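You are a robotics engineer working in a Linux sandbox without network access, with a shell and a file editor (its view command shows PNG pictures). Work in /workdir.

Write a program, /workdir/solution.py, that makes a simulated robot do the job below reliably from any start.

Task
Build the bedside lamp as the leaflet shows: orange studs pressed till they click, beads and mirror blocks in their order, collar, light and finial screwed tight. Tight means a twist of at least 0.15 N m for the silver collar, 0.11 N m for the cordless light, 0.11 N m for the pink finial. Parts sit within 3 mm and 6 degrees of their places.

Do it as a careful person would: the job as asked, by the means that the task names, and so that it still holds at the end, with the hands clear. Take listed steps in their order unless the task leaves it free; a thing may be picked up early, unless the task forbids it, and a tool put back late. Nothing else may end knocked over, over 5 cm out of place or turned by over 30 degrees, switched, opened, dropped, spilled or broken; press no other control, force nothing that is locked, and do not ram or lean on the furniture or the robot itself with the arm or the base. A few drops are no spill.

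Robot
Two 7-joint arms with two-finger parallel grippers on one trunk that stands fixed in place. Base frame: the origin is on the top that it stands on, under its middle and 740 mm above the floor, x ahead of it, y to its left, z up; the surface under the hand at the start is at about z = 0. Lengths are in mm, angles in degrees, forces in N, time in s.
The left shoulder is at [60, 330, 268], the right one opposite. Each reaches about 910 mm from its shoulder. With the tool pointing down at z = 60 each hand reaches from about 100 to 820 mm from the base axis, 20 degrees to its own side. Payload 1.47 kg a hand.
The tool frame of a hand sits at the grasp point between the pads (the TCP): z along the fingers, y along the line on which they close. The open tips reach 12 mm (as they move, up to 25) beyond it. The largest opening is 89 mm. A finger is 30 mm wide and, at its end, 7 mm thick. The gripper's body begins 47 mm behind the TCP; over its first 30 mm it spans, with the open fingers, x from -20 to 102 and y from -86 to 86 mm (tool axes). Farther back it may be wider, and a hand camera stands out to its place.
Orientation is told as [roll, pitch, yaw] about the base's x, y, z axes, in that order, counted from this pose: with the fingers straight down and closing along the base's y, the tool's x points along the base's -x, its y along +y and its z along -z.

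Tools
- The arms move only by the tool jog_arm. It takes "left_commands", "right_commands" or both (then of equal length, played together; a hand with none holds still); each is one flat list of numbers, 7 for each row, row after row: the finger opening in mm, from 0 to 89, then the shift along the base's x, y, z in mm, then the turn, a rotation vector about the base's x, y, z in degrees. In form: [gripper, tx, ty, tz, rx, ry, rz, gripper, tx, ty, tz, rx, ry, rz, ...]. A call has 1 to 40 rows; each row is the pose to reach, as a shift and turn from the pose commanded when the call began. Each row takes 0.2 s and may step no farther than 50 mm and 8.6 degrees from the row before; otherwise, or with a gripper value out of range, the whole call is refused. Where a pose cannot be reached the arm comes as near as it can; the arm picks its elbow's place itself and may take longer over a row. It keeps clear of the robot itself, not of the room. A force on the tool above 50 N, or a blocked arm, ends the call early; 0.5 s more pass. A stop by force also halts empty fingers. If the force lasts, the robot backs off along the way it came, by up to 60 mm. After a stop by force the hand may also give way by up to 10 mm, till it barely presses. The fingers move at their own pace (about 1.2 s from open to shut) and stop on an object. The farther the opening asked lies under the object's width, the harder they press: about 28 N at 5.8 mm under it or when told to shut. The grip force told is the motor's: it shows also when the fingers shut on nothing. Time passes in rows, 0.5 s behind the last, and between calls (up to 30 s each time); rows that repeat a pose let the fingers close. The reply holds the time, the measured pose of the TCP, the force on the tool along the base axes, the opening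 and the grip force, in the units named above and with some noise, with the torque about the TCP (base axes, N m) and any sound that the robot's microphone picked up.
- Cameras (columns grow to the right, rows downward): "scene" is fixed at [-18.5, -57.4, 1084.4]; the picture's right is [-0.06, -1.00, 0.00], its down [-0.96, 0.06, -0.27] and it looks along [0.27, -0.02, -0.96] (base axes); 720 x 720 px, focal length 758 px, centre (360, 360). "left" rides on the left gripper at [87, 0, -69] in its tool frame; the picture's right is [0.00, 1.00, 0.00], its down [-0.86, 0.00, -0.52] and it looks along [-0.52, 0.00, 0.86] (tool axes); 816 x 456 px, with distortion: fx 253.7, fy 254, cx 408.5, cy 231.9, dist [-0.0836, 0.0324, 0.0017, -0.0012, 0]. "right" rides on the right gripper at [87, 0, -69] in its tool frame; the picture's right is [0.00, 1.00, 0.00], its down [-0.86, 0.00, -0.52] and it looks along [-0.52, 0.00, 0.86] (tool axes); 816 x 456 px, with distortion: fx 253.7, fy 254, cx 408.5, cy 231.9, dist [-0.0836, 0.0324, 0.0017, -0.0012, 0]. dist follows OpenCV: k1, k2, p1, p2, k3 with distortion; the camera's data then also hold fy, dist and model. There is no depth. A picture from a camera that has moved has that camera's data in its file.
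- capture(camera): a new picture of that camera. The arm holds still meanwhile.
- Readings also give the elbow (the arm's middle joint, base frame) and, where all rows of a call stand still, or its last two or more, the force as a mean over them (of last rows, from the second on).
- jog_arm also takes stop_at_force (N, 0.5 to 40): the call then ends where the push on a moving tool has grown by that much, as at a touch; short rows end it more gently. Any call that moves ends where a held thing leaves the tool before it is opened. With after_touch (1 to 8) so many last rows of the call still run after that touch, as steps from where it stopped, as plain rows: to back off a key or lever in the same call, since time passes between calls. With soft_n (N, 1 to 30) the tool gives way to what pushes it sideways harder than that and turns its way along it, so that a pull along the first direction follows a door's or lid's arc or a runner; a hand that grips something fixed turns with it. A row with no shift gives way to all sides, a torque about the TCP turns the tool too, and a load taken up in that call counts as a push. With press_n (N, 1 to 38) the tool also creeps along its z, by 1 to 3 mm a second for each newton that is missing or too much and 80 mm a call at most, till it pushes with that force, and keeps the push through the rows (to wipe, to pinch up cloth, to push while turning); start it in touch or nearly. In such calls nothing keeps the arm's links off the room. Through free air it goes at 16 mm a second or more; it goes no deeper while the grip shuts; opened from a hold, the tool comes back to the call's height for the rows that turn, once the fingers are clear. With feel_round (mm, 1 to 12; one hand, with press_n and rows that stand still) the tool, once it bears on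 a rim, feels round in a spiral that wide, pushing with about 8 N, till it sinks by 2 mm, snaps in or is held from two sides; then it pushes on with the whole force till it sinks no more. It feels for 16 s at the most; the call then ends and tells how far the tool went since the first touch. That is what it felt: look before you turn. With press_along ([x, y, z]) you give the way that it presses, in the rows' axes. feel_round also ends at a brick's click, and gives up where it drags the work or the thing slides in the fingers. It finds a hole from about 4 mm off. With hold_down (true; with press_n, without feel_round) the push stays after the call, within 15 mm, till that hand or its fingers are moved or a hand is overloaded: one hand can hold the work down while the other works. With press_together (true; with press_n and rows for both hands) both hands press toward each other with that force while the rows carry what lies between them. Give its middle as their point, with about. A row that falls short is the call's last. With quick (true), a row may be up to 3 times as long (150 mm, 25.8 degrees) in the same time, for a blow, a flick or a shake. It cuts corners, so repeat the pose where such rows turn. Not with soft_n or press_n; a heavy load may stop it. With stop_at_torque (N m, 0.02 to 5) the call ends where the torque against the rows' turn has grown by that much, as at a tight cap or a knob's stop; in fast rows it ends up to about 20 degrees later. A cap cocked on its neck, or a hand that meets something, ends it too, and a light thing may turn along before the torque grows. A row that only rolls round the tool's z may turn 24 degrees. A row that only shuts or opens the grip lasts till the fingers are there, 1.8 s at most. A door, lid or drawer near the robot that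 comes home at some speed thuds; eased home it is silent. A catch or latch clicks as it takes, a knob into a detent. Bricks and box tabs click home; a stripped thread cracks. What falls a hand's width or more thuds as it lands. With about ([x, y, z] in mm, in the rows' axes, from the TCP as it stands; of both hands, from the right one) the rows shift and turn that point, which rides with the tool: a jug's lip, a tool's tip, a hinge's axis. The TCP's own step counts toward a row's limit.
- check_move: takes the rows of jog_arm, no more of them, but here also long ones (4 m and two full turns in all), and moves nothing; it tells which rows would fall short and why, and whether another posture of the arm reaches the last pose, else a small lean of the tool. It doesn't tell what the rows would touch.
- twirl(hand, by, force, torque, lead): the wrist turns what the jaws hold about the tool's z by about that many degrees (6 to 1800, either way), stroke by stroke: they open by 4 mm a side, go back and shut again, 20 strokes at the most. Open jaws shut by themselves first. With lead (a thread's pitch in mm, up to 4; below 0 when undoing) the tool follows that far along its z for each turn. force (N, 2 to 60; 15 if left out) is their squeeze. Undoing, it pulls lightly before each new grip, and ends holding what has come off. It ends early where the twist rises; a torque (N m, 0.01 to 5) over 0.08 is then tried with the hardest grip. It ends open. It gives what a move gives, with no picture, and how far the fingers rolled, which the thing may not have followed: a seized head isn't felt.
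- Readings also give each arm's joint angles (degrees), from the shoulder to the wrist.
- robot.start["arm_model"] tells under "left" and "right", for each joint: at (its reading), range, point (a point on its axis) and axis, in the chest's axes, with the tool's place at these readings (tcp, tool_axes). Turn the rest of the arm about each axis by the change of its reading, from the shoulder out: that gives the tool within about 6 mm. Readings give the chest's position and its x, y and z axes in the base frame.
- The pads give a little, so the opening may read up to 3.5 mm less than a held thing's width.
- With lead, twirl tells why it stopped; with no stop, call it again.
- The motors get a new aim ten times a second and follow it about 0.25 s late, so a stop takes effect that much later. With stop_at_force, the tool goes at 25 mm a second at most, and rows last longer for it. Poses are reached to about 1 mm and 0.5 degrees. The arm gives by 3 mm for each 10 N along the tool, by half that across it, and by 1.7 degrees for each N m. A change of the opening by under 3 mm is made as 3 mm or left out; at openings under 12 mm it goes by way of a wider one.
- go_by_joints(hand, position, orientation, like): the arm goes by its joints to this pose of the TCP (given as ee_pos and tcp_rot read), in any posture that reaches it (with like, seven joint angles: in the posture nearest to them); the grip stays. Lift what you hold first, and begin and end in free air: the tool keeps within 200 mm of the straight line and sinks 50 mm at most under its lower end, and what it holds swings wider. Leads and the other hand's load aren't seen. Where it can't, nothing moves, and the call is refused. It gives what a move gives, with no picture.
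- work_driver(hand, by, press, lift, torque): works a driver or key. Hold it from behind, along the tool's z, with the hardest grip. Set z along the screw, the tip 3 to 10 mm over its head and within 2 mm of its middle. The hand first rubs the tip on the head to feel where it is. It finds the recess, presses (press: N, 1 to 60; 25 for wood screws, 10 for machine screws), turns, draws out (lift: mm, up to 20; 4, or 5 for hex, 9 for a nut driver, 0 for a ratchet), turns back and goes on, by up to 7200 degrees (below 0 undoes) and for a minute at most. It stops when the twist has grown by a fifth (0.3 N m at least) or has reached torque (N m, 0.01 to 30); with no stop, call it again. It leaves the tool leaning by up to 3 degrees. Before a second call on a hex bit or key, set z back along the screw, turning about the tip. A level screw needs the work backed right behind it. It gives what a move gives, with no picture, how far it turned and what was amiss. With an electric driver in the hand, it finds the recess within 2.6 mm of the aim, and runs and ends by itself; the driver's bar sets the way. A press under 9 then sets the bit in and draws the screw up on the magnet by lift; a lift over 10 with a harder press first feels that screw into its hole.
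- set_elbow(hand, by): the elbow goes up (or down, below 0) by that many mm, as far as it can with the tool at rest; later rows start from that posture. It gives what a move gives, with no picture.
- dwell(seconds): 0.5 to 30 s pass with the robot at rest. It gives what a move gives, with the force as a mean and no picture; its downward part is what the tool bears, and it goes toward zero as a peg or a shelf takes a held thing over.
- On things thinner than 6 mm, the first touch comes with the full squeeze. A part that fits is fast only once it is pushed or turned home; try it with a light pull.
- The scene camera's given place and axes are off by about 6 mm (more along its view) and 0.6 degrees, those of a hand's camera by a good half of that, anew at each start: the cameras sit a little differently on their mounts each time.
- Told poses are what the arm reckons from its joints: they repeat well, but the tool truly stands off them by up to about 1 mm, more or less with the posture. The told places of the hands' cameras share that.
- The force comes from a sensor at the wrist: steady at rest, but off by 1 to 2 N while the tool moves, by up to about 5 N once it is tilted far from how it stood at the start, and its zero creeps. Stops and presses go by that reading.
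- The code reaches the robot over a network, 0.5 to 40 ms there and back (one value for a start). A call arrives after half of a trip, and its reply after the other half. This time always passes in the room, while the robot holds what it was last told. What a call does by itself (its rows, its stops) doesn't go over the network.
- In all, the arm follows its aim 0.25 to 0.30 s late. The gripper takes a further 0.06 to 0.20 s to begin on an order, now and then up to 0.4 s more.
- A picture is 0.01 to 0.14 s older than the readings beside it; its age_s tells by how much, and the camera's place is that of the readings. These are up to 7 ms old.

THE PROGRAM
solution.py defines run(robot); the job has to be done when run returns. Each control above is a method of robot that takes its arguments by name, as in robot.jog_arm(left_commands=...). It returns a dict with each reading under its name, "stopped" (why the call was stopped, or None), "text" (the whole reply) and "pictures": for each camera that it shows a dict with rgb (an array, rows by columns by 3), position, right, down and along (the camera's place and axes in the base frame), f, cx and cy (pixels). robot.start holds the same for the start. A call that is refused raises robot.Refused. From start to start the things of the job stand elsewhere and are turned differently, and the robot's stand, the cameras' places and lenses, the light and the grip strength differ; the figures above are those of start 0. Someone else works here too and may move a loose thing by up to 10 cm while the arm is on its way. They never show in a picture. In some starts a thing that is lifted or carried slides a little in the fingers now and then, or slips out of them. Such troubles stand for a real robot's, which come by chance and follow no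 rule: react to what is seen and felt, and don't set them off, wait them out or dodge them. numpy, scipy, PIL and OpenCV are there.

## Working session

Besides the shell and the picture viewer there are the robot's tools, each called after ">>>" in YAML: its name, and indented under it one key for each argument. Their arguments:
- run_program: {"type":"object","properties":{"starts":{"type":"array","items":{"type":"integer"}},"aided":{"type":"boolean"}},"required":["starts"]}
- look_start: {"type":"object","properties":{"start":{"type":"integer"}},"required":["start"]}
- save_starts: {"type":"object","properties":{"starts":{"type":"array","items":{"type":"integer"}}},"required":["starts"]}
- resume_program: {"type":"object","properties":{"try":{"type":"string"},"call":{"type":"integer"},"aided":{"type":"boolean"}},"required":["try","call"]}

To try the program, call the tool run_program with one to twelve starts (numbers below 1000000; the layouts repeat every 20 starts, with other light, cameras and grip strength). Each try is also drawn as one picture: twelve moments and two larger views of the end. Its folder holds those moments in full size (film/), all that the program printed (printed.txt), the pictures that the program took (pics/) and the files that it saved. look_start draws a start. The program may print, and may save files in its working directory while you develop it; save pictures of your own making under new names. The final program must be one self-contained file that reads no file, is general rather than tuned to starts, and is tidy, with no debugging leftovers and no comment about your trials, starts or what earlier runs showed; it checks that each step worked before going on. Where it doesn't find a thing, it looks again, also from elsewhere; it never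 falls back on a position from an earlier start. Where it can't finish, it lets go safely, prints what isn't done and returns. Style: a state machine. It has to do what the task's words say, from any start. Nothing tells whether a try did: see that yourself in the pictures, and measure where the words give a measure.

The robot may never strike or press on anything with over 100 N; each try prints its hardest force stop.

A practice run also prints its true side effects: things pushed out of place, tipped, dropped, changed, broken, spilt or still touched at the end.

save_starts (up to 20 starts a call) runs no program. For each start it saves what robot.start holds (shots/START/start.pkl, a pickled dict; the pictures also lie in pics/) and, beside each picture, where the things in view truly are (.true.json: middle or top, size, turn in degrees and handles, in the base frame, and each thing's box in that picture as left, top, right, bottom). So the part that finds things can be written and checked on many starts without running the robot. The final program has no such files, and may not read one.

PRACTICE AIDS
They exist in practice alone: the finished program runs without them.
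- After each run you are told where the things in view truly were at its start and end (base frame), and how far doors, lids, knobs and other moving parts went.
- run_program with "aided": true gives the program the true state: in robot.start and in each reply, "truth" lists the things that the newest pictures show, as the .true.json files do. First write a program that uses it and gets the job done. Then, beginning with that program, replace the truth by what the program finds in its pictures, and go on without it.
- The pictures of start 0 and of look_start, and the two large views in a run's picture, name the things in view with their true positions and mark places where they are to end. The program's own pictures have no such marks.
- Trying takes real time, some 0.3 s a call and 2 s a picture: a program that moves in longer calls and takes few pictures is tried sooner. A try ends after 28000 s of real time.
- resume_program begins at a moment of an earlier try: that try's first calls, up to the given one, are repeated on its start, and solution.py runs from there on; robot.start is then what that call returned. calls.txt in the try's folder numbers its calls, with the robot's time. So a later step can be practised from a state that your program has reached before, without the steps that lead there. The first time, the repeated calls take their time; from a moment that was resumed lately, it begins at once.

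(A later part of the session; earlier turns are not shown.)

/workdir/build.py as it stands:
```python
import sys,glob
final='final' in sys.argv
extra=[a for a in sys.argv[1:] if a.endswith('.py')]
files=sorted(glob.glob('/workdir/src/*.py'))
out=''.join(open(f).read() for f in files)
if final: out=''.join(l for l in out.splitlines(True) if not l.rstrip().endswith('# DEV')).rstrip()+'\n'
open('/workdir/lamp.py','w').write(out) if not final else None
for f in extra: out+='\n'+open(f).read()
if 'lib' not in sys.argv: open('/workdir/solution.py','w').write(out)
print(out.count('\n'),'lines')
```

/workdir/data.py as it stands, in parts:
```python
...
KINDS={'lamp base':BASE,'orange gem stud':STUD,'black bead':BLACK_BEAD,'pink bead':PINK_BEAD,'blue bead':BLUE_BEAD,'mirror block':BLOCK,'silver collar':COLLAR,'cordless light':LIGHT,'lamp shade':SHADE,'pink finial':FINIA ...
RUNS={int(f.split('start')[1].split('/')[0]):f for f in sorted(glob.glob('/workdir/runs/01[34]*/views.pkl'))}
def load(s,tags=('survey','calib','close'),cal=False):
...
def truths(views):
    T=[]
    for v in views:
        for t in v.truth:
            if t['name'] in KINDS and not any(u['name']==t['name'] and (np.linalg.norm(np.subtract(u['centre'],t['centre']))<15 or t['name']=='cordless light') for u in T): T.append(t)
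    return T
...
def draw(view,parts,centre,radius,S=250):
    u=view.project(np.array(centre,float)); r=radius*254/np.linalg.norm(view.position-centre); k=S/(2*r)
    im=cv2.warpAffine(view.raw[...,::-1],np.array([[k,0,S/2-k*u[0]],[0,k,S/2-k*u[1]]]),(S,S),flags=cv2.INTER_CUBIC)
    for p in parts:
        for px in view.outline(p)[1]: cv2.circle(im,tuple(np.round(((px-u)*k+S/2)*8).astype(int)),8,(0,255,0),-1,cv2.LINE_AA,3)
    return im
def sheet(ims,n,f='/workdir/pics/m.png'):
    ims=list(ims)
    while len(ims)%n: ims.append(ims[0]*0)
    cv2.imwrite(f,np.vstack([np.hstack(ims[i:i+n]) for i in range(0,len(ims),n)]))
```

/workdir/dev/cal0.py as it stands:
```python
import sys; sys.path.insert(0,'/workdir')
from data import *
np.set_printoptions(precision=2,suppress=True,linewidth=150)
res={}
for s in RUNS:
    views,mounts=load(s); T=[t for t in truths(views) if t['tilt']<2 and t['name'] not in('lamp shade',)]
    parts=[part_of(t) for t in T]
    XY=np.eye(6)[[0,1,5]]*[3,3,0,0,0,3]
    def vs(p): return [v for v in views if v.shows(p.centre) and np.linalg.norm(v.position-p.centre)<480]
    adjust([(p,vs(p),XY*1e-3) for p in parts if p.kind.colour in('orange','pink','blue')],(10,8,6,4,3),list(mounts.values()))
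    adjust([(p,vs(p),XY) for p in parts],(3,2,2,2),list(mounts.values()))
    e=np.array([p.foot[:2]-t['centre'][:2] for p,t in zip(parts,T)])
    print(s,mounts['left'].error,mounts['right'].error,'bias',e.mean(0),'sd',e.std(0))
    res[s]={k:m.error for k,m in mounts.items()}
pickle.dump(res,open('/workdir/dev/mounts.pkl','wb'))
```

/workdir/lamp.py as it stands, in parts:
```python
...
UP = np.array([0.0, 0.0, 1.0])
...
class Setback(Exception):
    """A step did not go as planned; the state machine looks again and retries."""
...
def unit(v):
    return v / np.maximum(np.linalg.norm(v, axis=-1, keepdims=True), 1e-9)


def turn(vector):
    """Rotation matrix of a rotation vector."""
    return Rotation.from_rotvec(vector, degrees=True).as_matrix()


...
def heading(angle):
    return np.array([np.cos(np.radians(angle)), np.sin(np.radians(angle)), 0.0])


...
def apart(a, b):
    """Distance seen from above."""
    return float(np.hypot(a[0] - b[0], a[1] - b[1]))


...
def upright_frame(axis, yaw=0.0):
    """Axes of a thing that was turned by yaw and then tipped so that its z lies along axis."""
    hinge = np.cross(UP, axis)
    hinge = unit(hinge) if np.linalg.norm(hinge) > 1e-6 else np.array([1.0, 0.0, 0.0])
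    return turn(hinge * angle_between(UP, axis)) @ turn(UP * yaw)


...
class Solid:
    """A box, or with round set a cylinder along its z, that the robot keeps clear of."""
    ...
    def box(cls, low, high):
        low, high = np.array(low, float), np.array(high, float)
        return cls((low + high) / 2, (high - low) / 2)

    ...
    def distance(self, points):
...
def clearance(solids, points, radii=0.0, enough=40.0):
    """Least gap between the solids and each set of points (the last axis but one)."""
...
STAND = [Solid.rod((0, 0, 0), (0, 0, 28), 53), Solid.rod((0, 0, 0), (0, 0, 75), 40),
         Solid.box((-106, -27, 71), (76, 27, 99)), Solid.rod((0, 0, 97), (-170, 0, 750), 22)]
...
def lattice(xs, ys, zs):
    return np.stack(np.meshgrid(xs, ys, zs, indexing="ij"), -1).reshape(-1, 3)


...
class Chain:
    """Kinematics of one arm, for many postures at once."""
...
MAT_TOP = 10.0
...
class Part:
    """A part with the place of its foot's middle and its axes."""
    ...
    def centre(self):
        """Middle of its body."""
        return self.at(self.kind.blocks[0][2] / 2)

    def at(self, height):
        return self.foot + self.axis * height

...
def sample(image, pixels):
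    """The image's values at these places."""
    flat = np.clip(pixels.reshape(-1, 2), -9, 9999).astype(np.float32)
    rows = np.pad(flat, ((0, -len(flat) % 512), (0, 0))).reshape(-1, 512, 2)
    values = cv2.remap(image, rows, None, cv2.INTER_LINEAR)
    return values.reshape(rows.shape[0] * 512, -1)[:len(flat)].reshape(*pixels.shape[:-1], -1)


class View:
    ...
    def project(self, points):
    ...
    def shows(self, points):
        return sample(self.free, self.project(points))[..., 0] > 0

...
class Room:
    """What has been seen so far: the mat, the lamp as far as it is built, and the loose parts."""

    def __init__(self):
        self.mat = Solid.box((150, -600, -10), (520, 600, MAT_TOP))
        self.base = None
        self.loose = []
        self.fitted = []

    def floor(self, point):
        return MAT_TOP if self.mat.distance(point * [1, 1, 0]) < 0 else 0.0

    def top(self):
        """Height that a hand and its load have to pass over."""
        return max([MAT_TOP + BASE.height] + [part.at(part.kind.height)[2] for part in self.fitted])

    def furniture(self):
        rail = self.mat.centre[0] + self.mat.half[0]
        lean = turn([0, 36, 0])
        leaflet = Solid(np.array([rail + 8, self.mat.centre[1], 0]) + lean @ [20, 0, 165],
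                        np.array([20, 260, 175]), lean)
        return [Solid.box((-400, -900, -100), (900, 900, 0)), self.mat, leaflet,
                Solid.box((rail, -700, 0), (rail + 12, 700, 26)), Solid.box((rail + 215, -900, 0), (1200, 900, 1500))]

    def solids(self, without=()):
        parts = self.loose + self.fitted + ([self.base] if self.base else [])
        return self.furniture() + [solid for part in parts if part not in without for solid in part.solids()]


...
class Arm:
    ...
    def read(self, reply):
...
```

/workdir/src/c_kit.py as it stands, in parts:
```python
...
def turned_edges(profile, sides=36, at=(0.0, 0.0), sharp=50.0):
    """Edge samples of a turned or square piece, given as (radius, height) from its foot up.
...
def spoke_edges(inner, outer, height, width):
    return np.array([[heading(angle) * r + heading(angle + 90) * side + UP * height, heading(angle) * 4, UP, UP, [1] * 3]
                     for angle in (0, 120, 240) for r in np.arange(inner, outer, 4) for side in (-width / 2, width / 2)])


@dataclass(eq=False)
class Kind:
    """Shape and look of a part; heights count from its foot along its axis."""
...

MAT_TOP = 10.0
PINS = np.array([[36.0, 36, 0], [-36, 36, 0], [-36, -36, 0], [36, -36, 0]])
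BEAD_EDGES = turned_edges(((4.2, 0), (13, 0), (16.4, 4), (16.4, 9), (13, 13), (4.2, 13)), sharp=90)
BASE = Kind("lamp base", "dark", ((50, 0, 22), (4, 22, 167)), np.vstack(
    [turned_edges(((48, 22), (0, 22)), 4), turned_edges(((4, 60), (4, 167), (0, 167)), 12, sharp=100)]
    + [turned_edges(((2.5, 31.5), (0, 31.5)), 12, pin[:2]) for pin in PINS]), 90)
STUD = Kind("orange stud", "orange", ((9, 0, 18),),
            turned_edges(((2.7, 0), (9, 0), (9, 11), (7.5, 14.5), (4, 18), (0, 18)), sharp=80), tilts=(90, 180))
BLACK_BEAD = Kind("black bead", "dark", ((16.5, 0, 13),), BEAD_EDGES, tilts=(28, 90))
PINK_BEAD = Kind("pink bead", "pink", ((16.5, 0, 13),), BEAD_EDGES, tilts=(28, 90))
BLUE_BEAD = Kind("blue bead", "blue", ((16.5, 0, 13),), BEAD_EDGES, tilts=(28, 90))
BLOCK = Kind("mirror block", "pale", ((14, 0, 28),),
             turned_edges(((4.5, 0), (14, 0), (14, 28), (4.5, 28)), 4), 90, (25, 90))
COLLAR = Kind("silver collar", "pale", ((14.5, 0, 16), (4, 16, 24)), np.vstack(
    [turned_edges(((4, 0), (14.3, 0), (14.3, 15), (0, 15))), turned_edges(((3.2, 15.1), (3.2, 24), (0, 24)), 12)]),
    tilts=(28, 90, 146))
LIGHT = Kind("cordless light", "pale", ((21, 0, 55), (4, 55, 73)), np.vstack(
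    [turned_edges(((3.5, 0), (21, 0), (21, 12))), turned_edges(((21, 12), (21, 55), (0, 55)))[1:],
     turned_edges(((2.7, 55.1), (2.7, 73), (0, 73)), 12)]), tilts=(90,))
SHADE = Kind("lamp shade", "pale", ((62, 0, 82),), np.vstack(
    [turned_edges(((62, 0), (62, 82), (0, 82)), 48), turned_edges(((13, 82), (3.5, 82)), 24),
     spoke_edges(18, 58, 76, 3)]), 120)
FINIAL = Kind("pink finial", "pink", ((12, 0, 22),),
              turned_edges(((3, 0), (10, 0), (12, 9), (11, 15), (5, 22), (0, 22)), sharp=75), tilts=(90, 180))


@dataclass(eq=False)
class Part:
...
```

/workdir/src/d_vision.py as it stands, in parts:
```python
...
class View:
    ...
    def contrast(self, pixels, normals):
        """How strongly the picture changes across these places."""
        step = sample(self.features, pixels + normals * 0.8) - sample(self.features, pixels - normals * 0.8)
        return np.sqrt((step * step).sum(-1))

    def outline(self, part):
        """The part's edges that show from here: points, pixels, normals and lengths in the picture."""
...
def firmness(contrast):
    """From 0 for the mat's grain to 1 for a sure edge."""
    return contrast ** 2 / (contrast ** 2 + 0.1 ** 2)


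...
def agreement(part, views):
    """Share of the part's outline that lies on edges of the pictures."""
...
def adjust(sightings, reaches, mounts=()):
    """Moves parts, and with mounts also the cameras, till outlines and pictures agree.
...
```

```bash
cd /workdir; python - <<'E'
s=open('src/c_kit.py').read()
a=s.index('MAT_TOP = 10.0'); b=s.index('@dataclass(eq=False)\nclass Part')
s=s[:a]+'''MAT_TOP = 10.0
PINS = np.array([[36.0, 36, 0], [-36, 36, 0], [-36, -36, 0], [36, -36, 0]])
BEAD_EDGES = turned_edges(((4, 0), (12.5, 0), (16.5, 2.5), (16.5, 10.5), (12.5, 13), (4, 13)), sharp=90)
BASE = Kind("lamp base", "dark", ((50, 0, 22), (4, 22, 167)), np.vstack(
    [turned_edges(((50, 20), (0, 20)), 4), turned_edges(((4, 100), (4, 166), (0, 166)), 12, sharp=100)]
    + [turned_edges(((2.5, 30.5), (0, 30.5)), 12, pin[:2]) for pin in PINS]), 90)
STUD = Kind("orange stud", "orange", ((9, 0, 18),),
            turned_edges(((2.7, 0), (8.6, 0), (8.6, 12.5), (3.8, 18), (0, 18)), sharp=80), tilts=(90, 180))
BLACK_BEAD = Kind("black bead", "dark", ((16.5, 0, 13),), BEAD_EDGES, tilts=(28, 90))
PINK_BEAD = Kind("pink bead", "pink", ((16.5, 0, 13),), BEAD_EDGES, tilts=(28, 90))
BLUE_BEAD = Kind("blue bead", "blue", ((16.5, 0, 13),), BEAD_EDGES, tilts=(28, 90))
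BLOCK = Kind("mirror block", "pale", ((14, 0, 28),),
             turned_edges(((4.3, 0.7), (13.8, 0.7), (13.8, 27.3), (4.3, 27.3)), 4), 90, (25, 90))
COLLAR = Kind("silver collar", "pale", ((14.5, 0, 16), (4, 16, 24)), np.vstack(
    [turned_edges(((4, 0), (14.4, 0), (14.4, 15.5), (0, 15.5))), turned_edges(((3.2, 19), (3.2, 24), (0, 24)), 12)]),
    tilts=(28, 90, 146))
LIGHT = Kind("cordless light", "pale", ((21, 0, 54), (3, 54, 73)), np.vstack(
    [turned_edges(((4, 0), (21, 0), (21, 12))), turned_edges(((21, 12), (21, 53), (0, 53))),
     turned_edges(((2.5, 57), (2.5, 72), (0, 72)), 12)]), tilts=(90,))
SHADE = Kind("lamp shade", "pale", ((62.5, 0, 74), (12.5, 74, 82)), np.vstack(
    [turned_edges(((62.4, 0), (62.4, 74), (0, 74)), 48), turned_edges(((12.5, 82), (3, 82)), 24),
     spoke_edges(18, 58, 72.3, 3.7)]), 120)
FINIAL = Kind("pink finial", "pink", ((12, 0, 22),),
              turned_edges(((3, 0), (12, 0), (12, 15.2), (9.7, 19), (5, 22), (0, 22)), sharp=80), tilts=(90, 180))


'''+s[b:]
open('src/c_kit.py','w').write(s)
E
python build.py lib; export OMP_NUM_THREADS=1 OPENBLAS_NUM_THREADS=1; python - <<'E'
from data import *
np.set_printoptions(precision=2,suppress=True,linewidth=150)
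acc={}; edge=[]
for s in RUNS:
    views,_=load(s,cal=True); T=truths(views)
    for v in views:
        def add(n,P):
            ok=v.shows(P)
            if ok.any(): acc.setdefault(n,[]).append(sample(v.rgb,v.project(P[ok]))/v.grey)
        for t in T:
            c=np.array(t['centre'])
            if np.linalg.norm(c-v.position)<500 and t['name'] not in('lamp shade',):
                z=t['foot_top_z'][1]-4 if t['name'] not in('lamp base','silver collar') else t['foot_top_z'][0]+(22 if 'base' in t['name'] else 15)
                r={'lamp base':25,'orange gem stud':3,'pink finial':4}.get(t['name'],8)
                add(t['name'],np.array([c*[1,1,0]+UP*z+heading(a)*r for a in range(0,360,60)]))
        if v.position[0]<450: add('wood',lattice([140,165],np.arange(-240,240,20),[0]))
        add('mat',lattice(np.arange(220,470,30),np.arange(-300,300,30),[10]))
q=[5,25,50,75,95]
for n,a in acc.items():
    r,g,b=(np.vstack(a)+.03).T
    print(n.ljust(16),'r-b',np.percentile((r-b)/(r+b),q),'r-g',np.percentile((r-g)/(r+g),q),'lum',np.percentile((r+g+b)/3,q))
E
```

```text
743 lines
black bead       r-b [-0.02  0.01  0.04  0.07  0.11] r-g [-0.01  0.02  0.04  0.06  0.1 ] lum [0.11 0.17 0.22 0.32 1.36]
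mirror block     r-b [-0.03  0.02  0.05  0.08  0.1 ] r-g [-0.03 -0.01  0.02  0.03  0.04] lum [0.62 1.26 1.64 1.92 2.28]
pink finial      r-b [0.09 0.24 0.28 0.3  0.33] r-g [0.21 0.51 0.56 0.59 0.62] lum [0.83 0.99 1.09 1.21 1.64]
wood             r-b [-0.    0.2   0.26  0.32  0.35] r-g [-0.01  0.05  0.1   0.13  0.14] lum [0.99 1.27 1.46 1.62 1.87]
mat              r-b [-0.01 -0.01  0.    0.01  0.06] r-g [-0.01 -0.    0.    0.01  0.03] lum [0.4  0.85 1.03 1.15 1.43]
lamp base        r-b [-0.01  0.01  0.02  0.04  0.08] r-g [-0.    0.01  0.02  0.03  0.05] lum [0.24 0.34 0.45 0.76 1.3 ]
pink bead        r-b [-0.    0.13  0.24  0.28  0.34] r-g [0.   0.27 0.48 0.54 0.6 ] lum [0.67 1.03 1.23 1.54 2.17]
orange gem stud  r-b [0.22 0.7  0.85 0.9  0.94] r-g [0.06 0.25 0.31 0.33 0.35] lum [0.72 0.89 1.01 1.17 1.62]
blue bead        r-b [-0.72 -0.67 -0.58 -0.26  0.3 ] r-g [-0.5  -0.44 -0.35 -0.14  0.12] lum [0.57 0.87 1.04 1.21 1.91]
cordless light   r-b [-0.03  0.    0.02  0.06  0.12] r-g [-0.03 -0.02 -0.01  0.01  0.05] lum [1.33 1.81 1.97 2.13 2.38]
silver collar    r-b [-0.01  0.04  0.06  0.09  0.13] r-g [-0.02  0.01  0.02  0.03  0.06] lum [0.79 1.02 1.25 1.68 2.  ]
```

```bash
cd /workdir; cat >> src/d_vision.py <<'E'


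SLIDING = np.diag([3.0, 3, 0, 0, 0, 3])[[0, 1, 5]]
TUMBLING = np.diag([3.0, 3, 3, 6, 6, 6])


def slide(part, views, span):
    """Shifts a part over the table, by up to span, to where its outline meets the most edges."""
    steps = np.linspace(-span, span, 2 * int(np.ceil(span / 2)) + 1)
    shifts = lattice(steps, steps, [0])
    found, whole = np.zeros(len(shifts)), 1e-6
    for view in views:
        points, pixels, normals, lengths = view.outline(part)
        if len(points):
            moves = view.project(points + np.eye(3)[:, None]) - pixels
            found += firmness(view.contrast(pixels + np.tensordot(shifts, moves, 1), normals)) @ lengths
            whole += lengths.sum()
    part.foot, part.score = part.foot + shifts[found.argmax()], found.max() / whole


def likeness(colours, name):
    """From 0 to 1: how well these colours, balanced on the mat, go with a colour's name."""
    red, green, blue = np.moveaxis(colours + 0.03, -1, 0)
    warmth, redness, light = (red - blue) / (red + blue), (red - green) / (red + green), (red + green + blue) / 3
    plain = (0.2 - np.abs(warmth)) / 0.06
    measure = {"orange": (warmth - 0.45) / 0.2,
               "pink": np.minimum(redness - 0.25, 0.55 - warmth) / 0.1,
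               "blue": (-0.15 - warmth) / 0.2,
               "dark": (0.75 - light) / 0.45,
               "pale": np.minimum(plain, (light - 0.6) / 0.2)}[name]
    return np.clip(measure, 0, 1)


def seen_from_above(views, xs, ys, height, measure):
    """Mean over the views of what measure makes of the colours of a level grid; near views count more."""
    points = lattice(xs, ys, [height]).reshape(len(xs), len(ys), 3)
    total, weights = 0.0, 1e-9
    for view in views:
        pixels = view.project(points)
        distances = np.linalg.norm(points - view.position, axis=-1)
        weight = sample(view.free, pixels)[..., 0] * ((view.position[2] - height) / distances) ** 3
        total, weights = total + weight * measure(sample(view.rgb, pixels) / view.grey, weight > 0), weights + weight
    return total / (weights + 0.05)


def standing_out(colours, shown):
    """From 0 to 1: how much each colour of a grid differs from the ground round it."""
    filled = np.where(shown[..., None], colours, 1.0)
    ground = cv2.medianBlur(np.clip(filled * 80, 0, 255).astype(np.uint8), 65) / 80.0
    return np.clip(np.abs(np.log((colours + 0.2) / (ground + 0.2))).max(-1) / 0.3 - 0.25, 0, 1)
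E
cat > src/e_room.py <<'E'


# ----------------------------------------------------------------------------- the room

GRID_X, GRID_Y = np.arange(-60.0, 560, 3), np.arange(-640.0, 640, 3)


class Room:
    """What has been seen so far: the mat, the lamp as far as it is built, and the loose parts."""

    def __init__(self):
        self.mat = Solid.box((120, -600, -10), (470, 600, MAT_TOP))
        self.columns = []
        self.base = None
        self.loose = []
        self.fitted = []

    def floor(self, point):
        return MAT_TOP if self.mat.distance(point * [1, 1, 0]) < 0 else 0.0

    def top(self):
        """Height that a hand and its load have to pass over."""
        return max([MAT_TOP + BASE.height] + [part.at(part.kind.height)[2] for part in self.fitted])

    def furniture(self):
        rail = self.mat.centre[0] + self.mat.half[0]
        lean = turn([0, 36, 0])
        leaflet = Solid(np.array([rail + 8, self.mat.centre[1], 0]) + lean @ [20, 0, 165],
                        np.array([20, 260, 175]), lean)
        return [Solid.box((-400, -900, -100), (900, 900, 0)), self.mat, leaflet,
                Solid.box((rail, -700, 0), (rail + 12, 700, 26)), Solid.box((rail + 215, -900, 0), (1200, 900, 1500))]

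    def parts(self):
        return self.loose + self.fitted + ([self.base] if self.base else [])

    def solids(self, without=()):
        return self.furniture() + [solid for part in self.parts() if part not in without for solid in part.solids()]

    def measure_mat(self, views):
        """Finds the mat's edges, where its grey meets the wood."""
        def span(xs, ys, axis):
            woody = seen_from_above(views, xs, ys, MAT_TOP, lambda c, _: c[..., 0] > 1.3 * c[..., 2] + 0.02)
            steps, wood = (xs, ys)[axis], np.median(woody, axis=1 - axis) > 0.5
            middle = len(steps) // 2
            if not (wood[:middle].any() and wood[middle:].any()):
                raise Setback("the mat's edges do not show")
            return steps[:middle][wood[:middle]].max() - 1, steps[middle:][wood[middle:]].min() + 1

        near, far = span(np.arange(60.0, 600), np.arange(-300.0, 300, 10), 0)
        right, left = span(np.arange(near + 20, far - 20, 8), np.arange(-680.0, 680), 1)
        self.mat = Solid.box((near, right, -10), (far, left, MAT_TOP))

    def best_views(self, point, views, without=(), most=5):
        """The nearest views in which nothing stands before a point."""
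        solids = STAND + self.columns + [solid for part in self.parts() if part not in without
                                         and np.linalg.norm(part.centre - point) > 15 for solid in part.solids()]
        views = [view for view in views if view.shows(point)
                 and clearance(solids, np.linspace(point, view.position, 50)[2:], enough=1.0) > 0]
        return sorted(views, key=lambda view: np.linalg.norm(view.position - point))[:most]

    def resting(self, kind, spot, tilt, direction):
        """A part on the floor with its middle over a spot, turned or tipped in some direction."""
        axis = UP * np.cos(np.radians(tilt)) + heading(direction) * np.sin(np.radians(tilt))
        part = Part(kind, np.zeros(3), upright_frame(axis, direction))
        part.foot = (spot - part.centre) * [1, 1, 0]
        part.foot[2] = self.floor(spot) - (part.points()[:, 2].min() if tilt else 0)
        return part

    def locate(self, kind, spot, views, span, tilts=None):
        """The pose near a spot that fits the views best, of those in which the part can rest."""
        results = []
        for tilt in (0, *kind.tilts) if tilts is None else tilts:
            level = tilt in (0, 180)
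            directions = np.arange(0, kind.period or 1, 6) if level else np.arange(0, 360, 20)
            guesses = [self.resting(kind, spot, tilt, direction) for direction in directions]
            for guess in guesses:
                slide(guess, views, span)
            for guess in sorted(guesses, key=lambda guess: -guess.score)[:3]:
                adjust([(guess, views, SLIDING if level or tilt == 90 else TUMBLING)], (3, 3, 2, 2, 2))
                guess.score = agreement(guess, views) * (1.0 if tilt == 0 else 0.94)
                if (level or guess.tilt > 10) and -4 < guess.points()[:, 2].min() < MAT_TOP + 4 or tilt == 0:
                    results.append(guess)
        return max(results, key=lambda part: part.score)

    def spots(self, kind, views):
        """Places where something of this kind's size and colour shows, the likeliest first."""
        def measure(colours, shown):
            like = likeness(colours, kind.colour)
            return like * standing_out(colours, shown) if kind.colour == "pale" else like

        height = MAT_TOP + kind.blocks[0][2] * (0.8 if kind.radius != LIGHT.radius else 0.4)
        evidence = np.float32(seen_from_above(views, GRID_X, GRID_Y, height, measure))
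        size = kind.radius / 3
        evidence = cv2.GaussianBlur(evidence, (0, 0), size * 0.5) - 0.6 * cv2.GaussianBlur(evidence, (0, 0), size * 1.6)
        peaks = np.argwhere((evidence == cv2.dilate(evidence, np.ones((9, 9)))) & (evidence > 0.05))
        spots = [(evidence[i, j], np.array([GRID_X[i], GRID_Y[j], height])) for i, j in peaks]
        return [(value, spot) for value, spot in sorted(spots, key=lambda pair: -pair[0])
                if spot[0] < self.mat.centre[0] + self.mat.half[0]
                and clearance(STAND[:1] + self.columns, spot[None] * [1, 1, 0]) > 3]
E
python build.py lib; cat > dev/det0.py <<'E'
import sys; sys.path.insert(0,'/workdir')
from data import *
import time
np.set_printoptions(precision=2,suppress=True,linewidth=150)
for s in map(int,sys.argv[1:]):
    views,_=load(s,('survey','calib'),cal=True); T=truths(views)
    room=Room(); st=pickle.load(open('/workdir/shots/0/start.pkl','rb'))
    room.columns=sum((Chain(st['arm_model'][a],np.array(st['chest position'])).column for a in('left','right')),[])
    t0=time.time(); room.measure_mat(views); print(s,'mat',room.mat.centre-room.mat.half,room.mat.centre+room.mat.half,round(time.time()-t0,1))
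    for k in KINDS.values():
        t0=time.time(); sp=room.spots(k,views); o=[]
        for i,(val,p) in enumerate(sp):
            d=[(apart(t['centre'],p),t) for t in T if KINDS[t['name']] is k]; d=min(d,key=lambda x:x[0])
            if d[0]<k.radius+8: o.append('#%d %.2f d%.0f'%(i,val,d[0]))
        print('  ',k.name.ljust(14),len(sp),o,'' if len(o)>=len([t for t in T if KINDS[t['name']] is k]) else 'MISSING',round(time.time()-t0,1))
E
export OMP_NUM_THREADS=1 OPENBLAS_NUM_THREADS=1; python dev/det0.py 10 18 3
```

```text
861 lines
10 mat [ 141. -488.  -10.] [462. 378.  10.] 0.1
   lamp base      9 ['#2 0.26 d26']  0.2
   orange stud    6 ['#0 0.68 d2', '#1 0.61 d7', '#2 0.51 d4', '#3 0.49 d9']  0.1
   black bead     27 ['#0 0.74 d1', '#7 0.35 d16']  0.2
   pink bead      2 ['#1 0.60 d12']  0.2
   blue bead      1 ['#0 0.59 d7']  0.2
   mirror block   75 ['#2 0.59 d2', '#3 0.58 d2', '#11 0.34 d8']  0.3
   silver collar  71 ['#5 0.42 d2']  0.3
   cordless light 44 ['#0 0.70 d6']  0.3
   lamp shade     15 ['#2 0.27 d41']  0.3
   pink finial    2 ['#0 0.74 d3']  0.2
18 mat [ 189. -538.  -10.] [511. 328.  10.] 0.1
   lamp base      10 ['#0 0.34 d21']  0.1
   orange stud    6 ['#0 0.66 d1', '#1 0.66 d2', '#2 0.62 d1', '#3 0.49 d3']  0.1
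   black bead     41 ['#0 0.74 d4', '#1 0.53 d9']  0.1
   pink bead      2 ['#1 0.58 d4']  0.1
   blue bead      1 ['#0 0.76 d4']  0.1
   mirror block   76 ['#3 0.52 d4', '#6 0.50 d5', '#9 0.45 d8']  0.3
   silver collar  74 ['#1 0.54 d4']  0.3
   cordless light 45 ['#0 0.75 d11']  0.3
   lamp shade     15 ['#0 0.40 d41', '#2 0.27 d64']  0.3
   pink finial    2 ['#0 0.71 d4']  0.1
3 mat [ 190. -436.  -10.] [511. 429.  10.] 0.1
   lamp base      14 ['#0 0.40 d19']  0.1
   orange stud    4 ['#0 0.61 d4', '#1 0.56 d2', '#2 0.39 d11', '#3 0.39 d14']  0.1
   black bead     40 ['#0 0.72 d1', '#1 0.62 d8']  0.1
   pink bead      2 ['#1 0.57 d3']  0.1
   blue bead      1 ['#0 0.63 d2']  0.1
   mirror block   66 ['#1 0.61 d6', '#2 0.51 d5', '#3 0.50 d8']  0.3
   silver collar  65 ['#3 0.52 d4']  0.3
   cordless light 40 ['#0 0.72 d9']  0.3
   lamp shade     17 ['#0 0.35 d35', '#3 0.25 d67']  0.4
   pink finial    2 ['#0 0.72 d2']  0.1
```

```bash
cd /workdir; python - <<'E'
s=open('src/e_room.py').read()
a=s.index('    def locate(')
s=s[:a]+'''    def locate(self, kind, spot, views, span=8.0, tilts=None):
        """The pose near a spot that fits the views best, of those in which the part can rest."""
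        if span > 12:
            turns = np.arange(0, kind.period if kind.square else 1, 10)
            guesses = [slide(self.resting(kind, spot, 0, direction), views[:3], span) for direction in turns]
            spot, span = best_of(guesses).centre, 4.0
        results = []
        for tilt in (0, *kind.tilts) if tilts is None else tilts:
            level = tilt in (0, 180)
            directions = np.arange(0, kind.period or 1, 6) if level else np.arange(0, 360, 20)
            guesses = [slide(self.resting(kind, spot, tilt, direction), views, span) for direction in directions]
            for guess in sorted(guesses, key=lambda guess: -guess.score)[:3]:
                adjust([(guess, views, SLIDING if level or tilt == 90 else TUMBLING)], (3, 3, 2, 2, 2))
                guess.score = agreement(guess, views) * (1.0 if tilt == 0 else 0.94)
                if level or guess.tilt > 10 and -4 < guess.points()[:, 2].min() < MAT_TOP + 4:
                    results.append(guess)
        return best_of(results)

    def spots(self, kind, views):
        """Free places where something of this kind's size and colour shows, the likeliest first."""
        def measure(colours, shown):
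            like = likeness(colours, kind.colour)
            return like * standing_out(colours, shown) if kind.colour == "pale" else like

        points = lattice(GRID_X, GRID_Y, [0]).reshape(len(GRID_X), -1, 3)
        points[..., 2] = self.floor(points) + min(kind.blocks[0][2] * 0.7, kind.radius * 1.4)
        evidence, size = np.float32(seen_from_above(views, points, measure)), kind.radius / 3
        evidence = cv2.GaussianBlur(evidence, (0, 0), size * 0.5) - 0.6 * cv2.GaussianBlur(evidence, (0, 0), size * 1.6)
        peaks = (evidence == cv2.dilate(evidence, np.ones((9, 9)))) & (evidence > 0.08)
        return [spot for spot in points[peaks][np.argsort(-evidence[peaks])] if self.is_vacant(spot, 0)]

    def is_vacant(self, spot, radius):
        """Whether a thing of this radius can lie at a spot."""
        taken = STAND[:1] + self.columns + [part.solids()[0] for part in self.loose + [self.base] if part]
        return (spot[0] < self.mat.centre[0] + self.mat.half[0]
                and clearance(taken, np.linspace(spot * [1, 1, 0], spot, 4)) > radius)

    def search(self, kinds, views, around=None):
        """Adds to the room as many parts of these kinds as show in the views."""
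        wanted, found = list(kinds), []
        for kind in dict.fromkeys(kinds):
            spots = [spot for spot in self.spots(kind, views) if around is None or apart(spot, around) < 200]
            for spot in spots[:wanted.count(kind) + (6 if kind.colour == "pale" else 3)]:
                near = self.best_views(spot, views)
                if len(near) > 1:
                    found.append(self.locate(kind, spot, near, 0.7 * kind.radius if kind.radius > 30 else 12.0))
        for part in sorted(found, key=lambda part: -part.score):
            if part.kind in wanted and part.score > LEAST_SCORE and self.is_vacant(part.centre, 0.4 * part.kind.radius):
                wanted.remove(part.kind)
                if part.kind is BASE:
                    self.base = part
                else:
                    self.loose.append(part)
            elif DEBUG: DEBUG.append(part)  # DEV
'''
s=s.replace('''        return MAT_TOP if self.mat.distance(point * [1, 1, 0]) < 0 else 0.0''','''        return MAT_TOP * (self.mat.distance(point * [1, 1, 0]) < 0)''')
s=s.replace('''woody = seen_from_above(views, xs, ys, MAT_TOP, lambda c, _: c[..., 0] > 1.3 * c[..., 2] + 0.02)''','''points = lattice(xs, ys, [MAT_TOP]).reshape(len(xs), -1, 3)
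            woody = seen_from_above(views, points, lambda colours, _: colours[..., 0] > 1.3 * colours[..., 2] + 0.02)''')
s=s.replace("np.arange(-640.0, 640, 3)\n","np.arange(-640.0, 640, 3)\nLEAST_SCORE = 0.25\nDEBUG = []  # DEV\n")
open('src/e_room.py','w').write(s)
s=open('src/d_vision.py').read()
s=s.replace('''def seen_from_above(views, xs, ys, height, measure):
    """Mean over the views of what measure makes of the colours of a level grid; near views count more."""
    points = lattice(xs, ys, [height]).reshape(len(xs), len(ys), 3)
''','''def seen_from_above(views, points, measure):
    """Mean over the views of what measure makes of the colours at a grid of points; steep views count more."""
''').replace('''        distances = np.linalg.norm(points - view.position, axis=-1)
        weight = sample(view.free, pixels)[..., 0] * ((view.position[2] - height) / distances) ** 3
''','''        weight = sample(view.free, pixels)[..., 0] * unit(view.position - points)[..., 2] ** 3
''').replace('''found.max() / whole
''','''found.max() / whole
    return part


def best_of(parts):
    return max(parts, key=lambda part: part.score)
''')
open('src/d_vision.py','w').write(s)
E
python build.py lib; cat > dev/det1.py <<'E'
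import sys; sys.path.insert(0,'/workdir')
from data import *
import time
np.set_printoptions(precision=1,suppress=True,linewidth=150)
KIT=[STUD]*4+[BLACK_BEAD]*2+[PINK_BEAD,BLUE_BEAD,COLLAR,LIGHT,FINIAL]+[BLOCK]*3
st=pickle.load(open('/workdir/shots/0/start.pkl','rb'))
for s in map(int,sys.argv[1:]):
    views,mounts=load(s,('survey','calib')); T=truths(views); ref=pickle.load(open('dev/mounts.pkl','rb'))[s]
    room=Room(); room.columns=sum((Chain(st['arm_model'][a],np.array(st['chest position'])).column for a in('left','right')),[])
    t0=time.time(); room.measure_mat(views)
    marks=[room.resting(k,p,0,0) for k in (STUD,PINK_BEAD,BLUE_BEAD) for p in room.spots(k,views)[:4]]
    ms=list(mounts.values())
    adjust([(p,room.best_views(p.centre,views,most=30),SLIDING) for p in marks],(12,10,8,6,4,3),ms)
    e1=[mounts[k].error-ref[k] for k in ref]
    room.measure_mat(views); DEBUG[:]=[None]
    room.search([BASE,SHADE],views); room.search(KIT,views)
    adjust([(p,room.best_views(p.centre,views,[p],30),SLIDING) for p in room.parts() if p.tilt<1],(3,2,2,2),ms)
    print(s,'cal',*e1,'->',*[mounts[k].error-ref[k] for k in ref],round(time.time()-t0))
    o=[]
    for t in T:
        c=[p for p in room.parts() if p.kind is KINDS[t['name']]]
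        p=min(c,key=lambda p:apart(p.at(p.kind.height/2),t['centre'])) if c else None
        d=apart(p.at(p.kind.height/2),t['centre']) if p else 999
        o.append('%s %.1f %.2f'%(t['name'].split()[-1][:4],d,p.score if p else 0)+(' T%d/%d'%(p.tilt,t['tilt']) if p and (p.tilt>1 or t['tilt']>1) else '')+(' !!!' if d>4 or abs(p.tilt-t['tilt'])>10 else ''))
    print('   ',' | '.join(o))
    print('    rejected',[(p.kind.name.split()[-1],round(p.score,2),p.centre[:2].round().tolist()) for p in DEBUG[1:4]])
E
export OMP_NUM_THREADS=1 OPENBLAS_NUM_THREADS=1; (python dev/det1.py 0 2 3 9 > /tmp/a.txt 2>&1 &); python dev/det1.py 10 12 16 17 18; cat /tmp/a.txt
```

```text
890 lines
10 cal [-0.8 -0.2 -0.1  0.1  0.1 -0. ] [ 0.2 -0.9  0.2 -0.1 -0.   0.1] -> [ 0.4  0.6 -0.3  0.1 -0.  -0. ] [ 0.5  0.7  0.7  0.1 -0.1  0.1] 17
    base 0.4 0.52 | bead 292.0 0.61 !!! | bloc 0.8 0.43 | bead 0.3 0.73 | bloc 0.7 0.50 | bead 0.2 0.69 | bloc 0.7 0.54 | bead 0.5 0.61 | shad 0.7 0.65 | stud 1.2 0.57 | stud 0.7 0.63 | stud 2.3 0.63 T0/180 !!! | stud 0.6 0.71 | coll 0.6 0.54 T17/0 !!! | ligh 0.4 0.49 T90/90 | fini 0.6 0.61
    rejected [('shade', np.float64(0.21), [281.0, -242.0]), ('base', np.float64(0.18), [419.0, -304.0]), ('shade', np.float64(0.14), [335.0, -222.0])]
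12 cal [ 0.5 -0.5  0.2  0.  -0.1  0.1] [ 0.4  1.   0.5  0.2 -0.1  0. ] -> [-0.3  0.3 -0.4  0.1  0.   0.1] [-0.3  0.2 -0.4  0.   0.   0. ] 14
    base 1.5 0.52 | bead 0.7 0.71 | bloc 1.0 0.41 | bead 0.7 0.73 | bloc 0.6 0.59 | bead 0.9 0.62 | bloc 114.1 0.41 !!! | bead 1.3 0.63 | shad 1.0 0.58 | stud 0.7 0.60 T90/90 | stud 0.9 0.44 T90/0 !!! | stud 1.2 0.71 | stud 0.7 0.77 | coll 0.7 0.51 | ligh 1.2 0.54 T90/90 | fini 1.0 0.67
    rejected [('shade', np.float64(0.32), [-101.0, -486.0]), ('shade', np.float64(0.22), [407.0, -394.0]), ('base', np.float64(0.21), [434.0, -456.0])]
16 cal [ 0.4  0.3  0.6  0.2  0.  -0.1] [-0.1  1.8  0.4  0.3  0.1 -0.1] -> [ 1.2 -0.3  0.6 -0.  -0.1 -0.1] [-0.   0.2  0.4  0.  -0.  -0.1] 17
    base 0.5 0.56 | bead 0.7 0.73 | bloc 0.2 0.57 | bead 0.5 0.73 | bloc 0.8 0.45 | bead 1.0 0.72 T26/25 | bloc 0.5 0.46 | bead 0.7 0.70 | shad 0.8 0.64 | stud 1.1 0.62 | stud 2.9 0.50 T179/0 !!! | stud 0.8 0.63 | stud 2.9 0.56 T90/0 !!! | coll 0.5 0.51 | ligh 0.8 0.50 T90/90 | fini 0.9 0.62
    rejected [('shade', np.float64(0.31), [-101.0, -474.0]), ('shade', np.float64(0.18), [-101.0, -52.0]), ('shade', np.float64(0.18), [-111.0, -403.0])]
17 cal [ 0.1 -0.7 -0.6 -0.1 -0.1 -0. ] [ 0.9  0.9 -0.   0.1 -0.1 -0. ] -> [ 0.  -0.4 -0.1 -0.1 -0.   0. ] [ 0.4  0.6 -0.3  0.1 -0.  -0. ] 17
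    base 0.9 0.55 | bead 1.6 0.78 | bloc 1.7 0.70 | bead 1.8 0.70 | bloc 1.2 0.63 | bead 2.0 0.72 T32/31 | bloc 1.4 0.52 | bead 1.8 0.74 | shad 0.9 0.66 | stud 1.6 0.74 | stud 1.0 0.63 | stud 1.7 0.67 | stud 1.6 0.73 | coll 641.1 0.29 T143/0 !!! | ligh 0.8 0.61 T90/90 | fini 2.3 0.75
    rejected [('shade', np.float64(0.27), [-102.0, -519.0]), ('base', np.float64(0.23), [365.0, -369.0]), ('shade', np.float64(0.2), [320.0, -366.0])]
18 cal [ 0.2  0.4  1.3  0.1  0.1 -0.1] [ 0.  -2.1 -0.9 -0.3  0.1 -0. ] -> [ 0.5 -0.4  1.  -0.1  0.  -0.1] [ 0.3  0.2  0.4  0.  -0.   0.1] 14
    base 2.2 0.53 | bead 3.8 0.76 T10/0 !!! | bloc 2.4 0.53 | bead 2.2 0.64 | bloc 2.5 0.47 | bead 2.5 0.80 | bloc 2.6 0.53 | bead 2.3 0.60 | shad 1.5 0.50 | stud 2.0 0.70 | stud 2.0 0.63 | stud 1.9 0.64 | stud 1.8 0.58 | coll 0.2 0.47 T147/146 | ligh 2.7 0.47 T89/90 | fini 2.0 0.67
    rejected [('shade', np.float64(0.29), [-106.0, -490.0]), ('shade', np.float64(0.21), [-109.0, -310.0]), ('base', np.float64(0.2), [431.0, -402.0])]
0 cal [-0.1  1.   0.9  0.2  0.1 -0. ] [ 0.4 -1.8 -3.3 -0.4  0.1  0.1] -> [ 0.2  0.9 -0.7  0.2 -0.  -0. ] [ 0.5 -0.9 -1.5 -0.2 -0.   0.1] 16
    base 1.0 0.46 | bead 1.1 0.72 | bloc 1.4 0.41 | bead 1.1 0.66 | bloc 1.2 0.53 | bead 1.2 0.58 T33/28 | bloc 1.0 0.45 | bead 0.8 0.47 | shad 0.5 0.52 | stud 0.5 0.52 | stud 0.9 0.65 | stud 1.1 0.57 | stud 1.3 0.53 | coll 0.2 0.45 | ligh 2.5 0.45 T89/90 | fini 0.9 0.53
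    rejected [('shade', np.float64(0.23), [-37.0, -486.0]), ('shade', np.float64(0.21), [-29.0, -291.0]), ('shade', np.float64(0.2), [356.0, -364.0])]
2 cal [ 0.2 -0.3 -0.9 -0.1 -0.  -0. ] [ 0.2  0.1 -0.2  0.   0.  -0. ] -> [-0.3  0.5 -0.2  0.1  0.   0.1] [ 0.1  0.7  0.   0.1 -0.  -0. ] 15
    base 0.7 0.57 | bead 0.7 0.66 | bloc 1.3 0.47 | bead 1.3 0.57 T32/34 | bloc 1.1 0.49 | bead 0.9 0.61 | bloc 1.0 0.60 | bead 1.4 0.61 | shad 0.7 0.60 | stud 1.0 0.59 | stud 0.6 0.63 | stud 1.0 0.72 | stud 0.7 0.69 | coll 999.0 0.00 !!! | ligh 1.1 0.53 T90/90 | fini 1.4 0.66
    rejected [('shade', np.float64(0.21), [-102.0, -281.0]), ('base', np.float64(0.19), [470.0, -289.0]), ('shade', np.float64(0.18), [-104.0, -442.0])]
3 cal [ 0.2  1.   0.4  0.1  0.  -0.1] [-1.  -1.6 -0.  -0.2  0.1  0.2] -> [-1.   0.2  0.8  0.   0.2  0. ] [ 0.   0.4  0.5  0.  -0.   0.1] 17
    base 1.3 0.45 | bead 1.2 0.61 T10/0 !!! | bloc 2.1 0.43 | bead 1.8 0.64 | bloc 2.3 0.44 | bead 2.6 0.64 | bloc 2.3 0.53 | bead 1.6 0.54 | shad 1.3 0.49 | stud 1.3 0.60 | stud 1.8 0.57 | stud 1.7 0.56 T0/90 !!! | stud 1.7 0.63 | coll 1.9 0.41 | ligh 1.9 0.44 T90/90 | fini 2.0 0.64
    rejected [('shade', np.float64(0.26), [-105.0, -522.0]), ('shade', np.float64(0.16), [-104.0, -286.0]), ('shade', np.float64(0.15), [-108.0, -441.0])]
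9 cal [-0.2 -0.4 -0.7 -0.1  0.  -0. ] [-0.2  0.6 -0.9  0.1  0.1 -0. ] -> [-0.4 -0.1 -0.4 -0.1  0.1 -0. ] [ 0.2 -0.1 -0.3 -0.   0.  -0. ] 15
    base 1.0 0.57 | bead 0.8 0.68 | bloc 2.0 0.51 | bead 0.9 0.64 | bloc 1.5 0.53 | bead 0.7 0.82 | bloc 1.6 0.66 | bead 1.4 0.69 | shad 1.0 0.62 | stud 1.4 0.71 | stud 1.0 0.69 | stud 0.8 0.69 | stud 1.1 0.75 | coll 559.3 0.27 T136/0 !!! | ligh 0.8 0.52 T90/90 | fini 1.5 0.70
    rejected [('shade', np.float64(0.3), [-101.0, -486.0]), ('shade', np.float64(0.28), [-101.0, -556.0]), ('shade', np.float64(0.28), [-104.0, -307.0])]
```

```bash
cd /workdir; cat > dev/det2.py <<'E'
import sys; sys.path.insert(0,'/workdir')
from data import *
np.set_printoptions(precision=1,suppress=True,linewidth=150)
st=pickle.load(open('/workdir/shots/0/start.pkl','rb')); ims=[]
for s,k,c in ((2,COLLAR,(365,-384,22)),(9,COLLAR,(371,-224,22)),(17,COLLAR,(493,-231,22)),(12,BLOCK,(480,-49,24)),(10,BLACK_BEAD,(56,152,7))):
    views,mounts=load(s,('survey','calib'),True); c=np.array(c,float)
    room=Room(); room.columns=sum((Chain(st['arm_model'][a],np.array(st['chest position'])).column for a in('left','right')),[])
    room.measure_mat(views); room.search([BASE,SHADE],views)
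    sp=room.spots(k,views); i=int(np.argmin([apart(p,c) for p in sp])); vs=room.best_views(c,views)
    p=room.locate(k,sp[i],vs,12); print(s,k.name,'rank',i,'of',len(sp),'d',round(apart(sp[i],c)),len(vs),p.centre,round(p.tilt),round(p.score,2),[tuple(q[:2].round().astype(int).tolist()) for q in sp[:i]])
    ims+=[draw(v,[],c,45,180) for v in vs]+[np.zeros((180,180,3),np.uint8)]*(5-len(vs))
sheet(ims,5)
E
export OMP_NUM_THREADS=1 OPENBLAS_NUM_THREADS=1; python dev/det2.py
```

```text
2 silver collar rank 9 of 50 d 4 3 [ 365.5 -383.6   18. ] 0 0.6 [(372, -139), (366, 122), (369, 266), (213, 407), (477, 308), (441, -340), (480, 398), (-39, 38), (486, -409)]
9 silver collar rank 7 of 52 d 7 5 [ 369.8 -223.8   18. ] 0 0.42 [(447, -190), (447, -499), (333, 11), (393, 50), (384, 173), (486, 329), (375, -523)]
17 silver collar rank 9 of 48 d 13 5 [ 494.1 -230.2   20.4] 17 0.38 [(333, -175), (207, 419), (327, 104), (474, 167), (426, 311), (483, -394), (486, 413), (-60, -412), (-60, -490)]
12 mirror block rank 12 of 49 d 8 5 [480.  -48.8  24. ] 0 0.46 [(402, -283), (315, 80), (468, -523), (501, -496), (477, 278), (216, -517), (-60, -457), (-60, -493), (-60, -559), (402, -130), (393, -208), (-60, -169)]
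10 black bead rank 5 of 20 d 8 5 [ 54.8 151.    6.5] 0 0.66 [(348, 140), (57, -22), (396, -319), (123, -373), (129, 302)]
```

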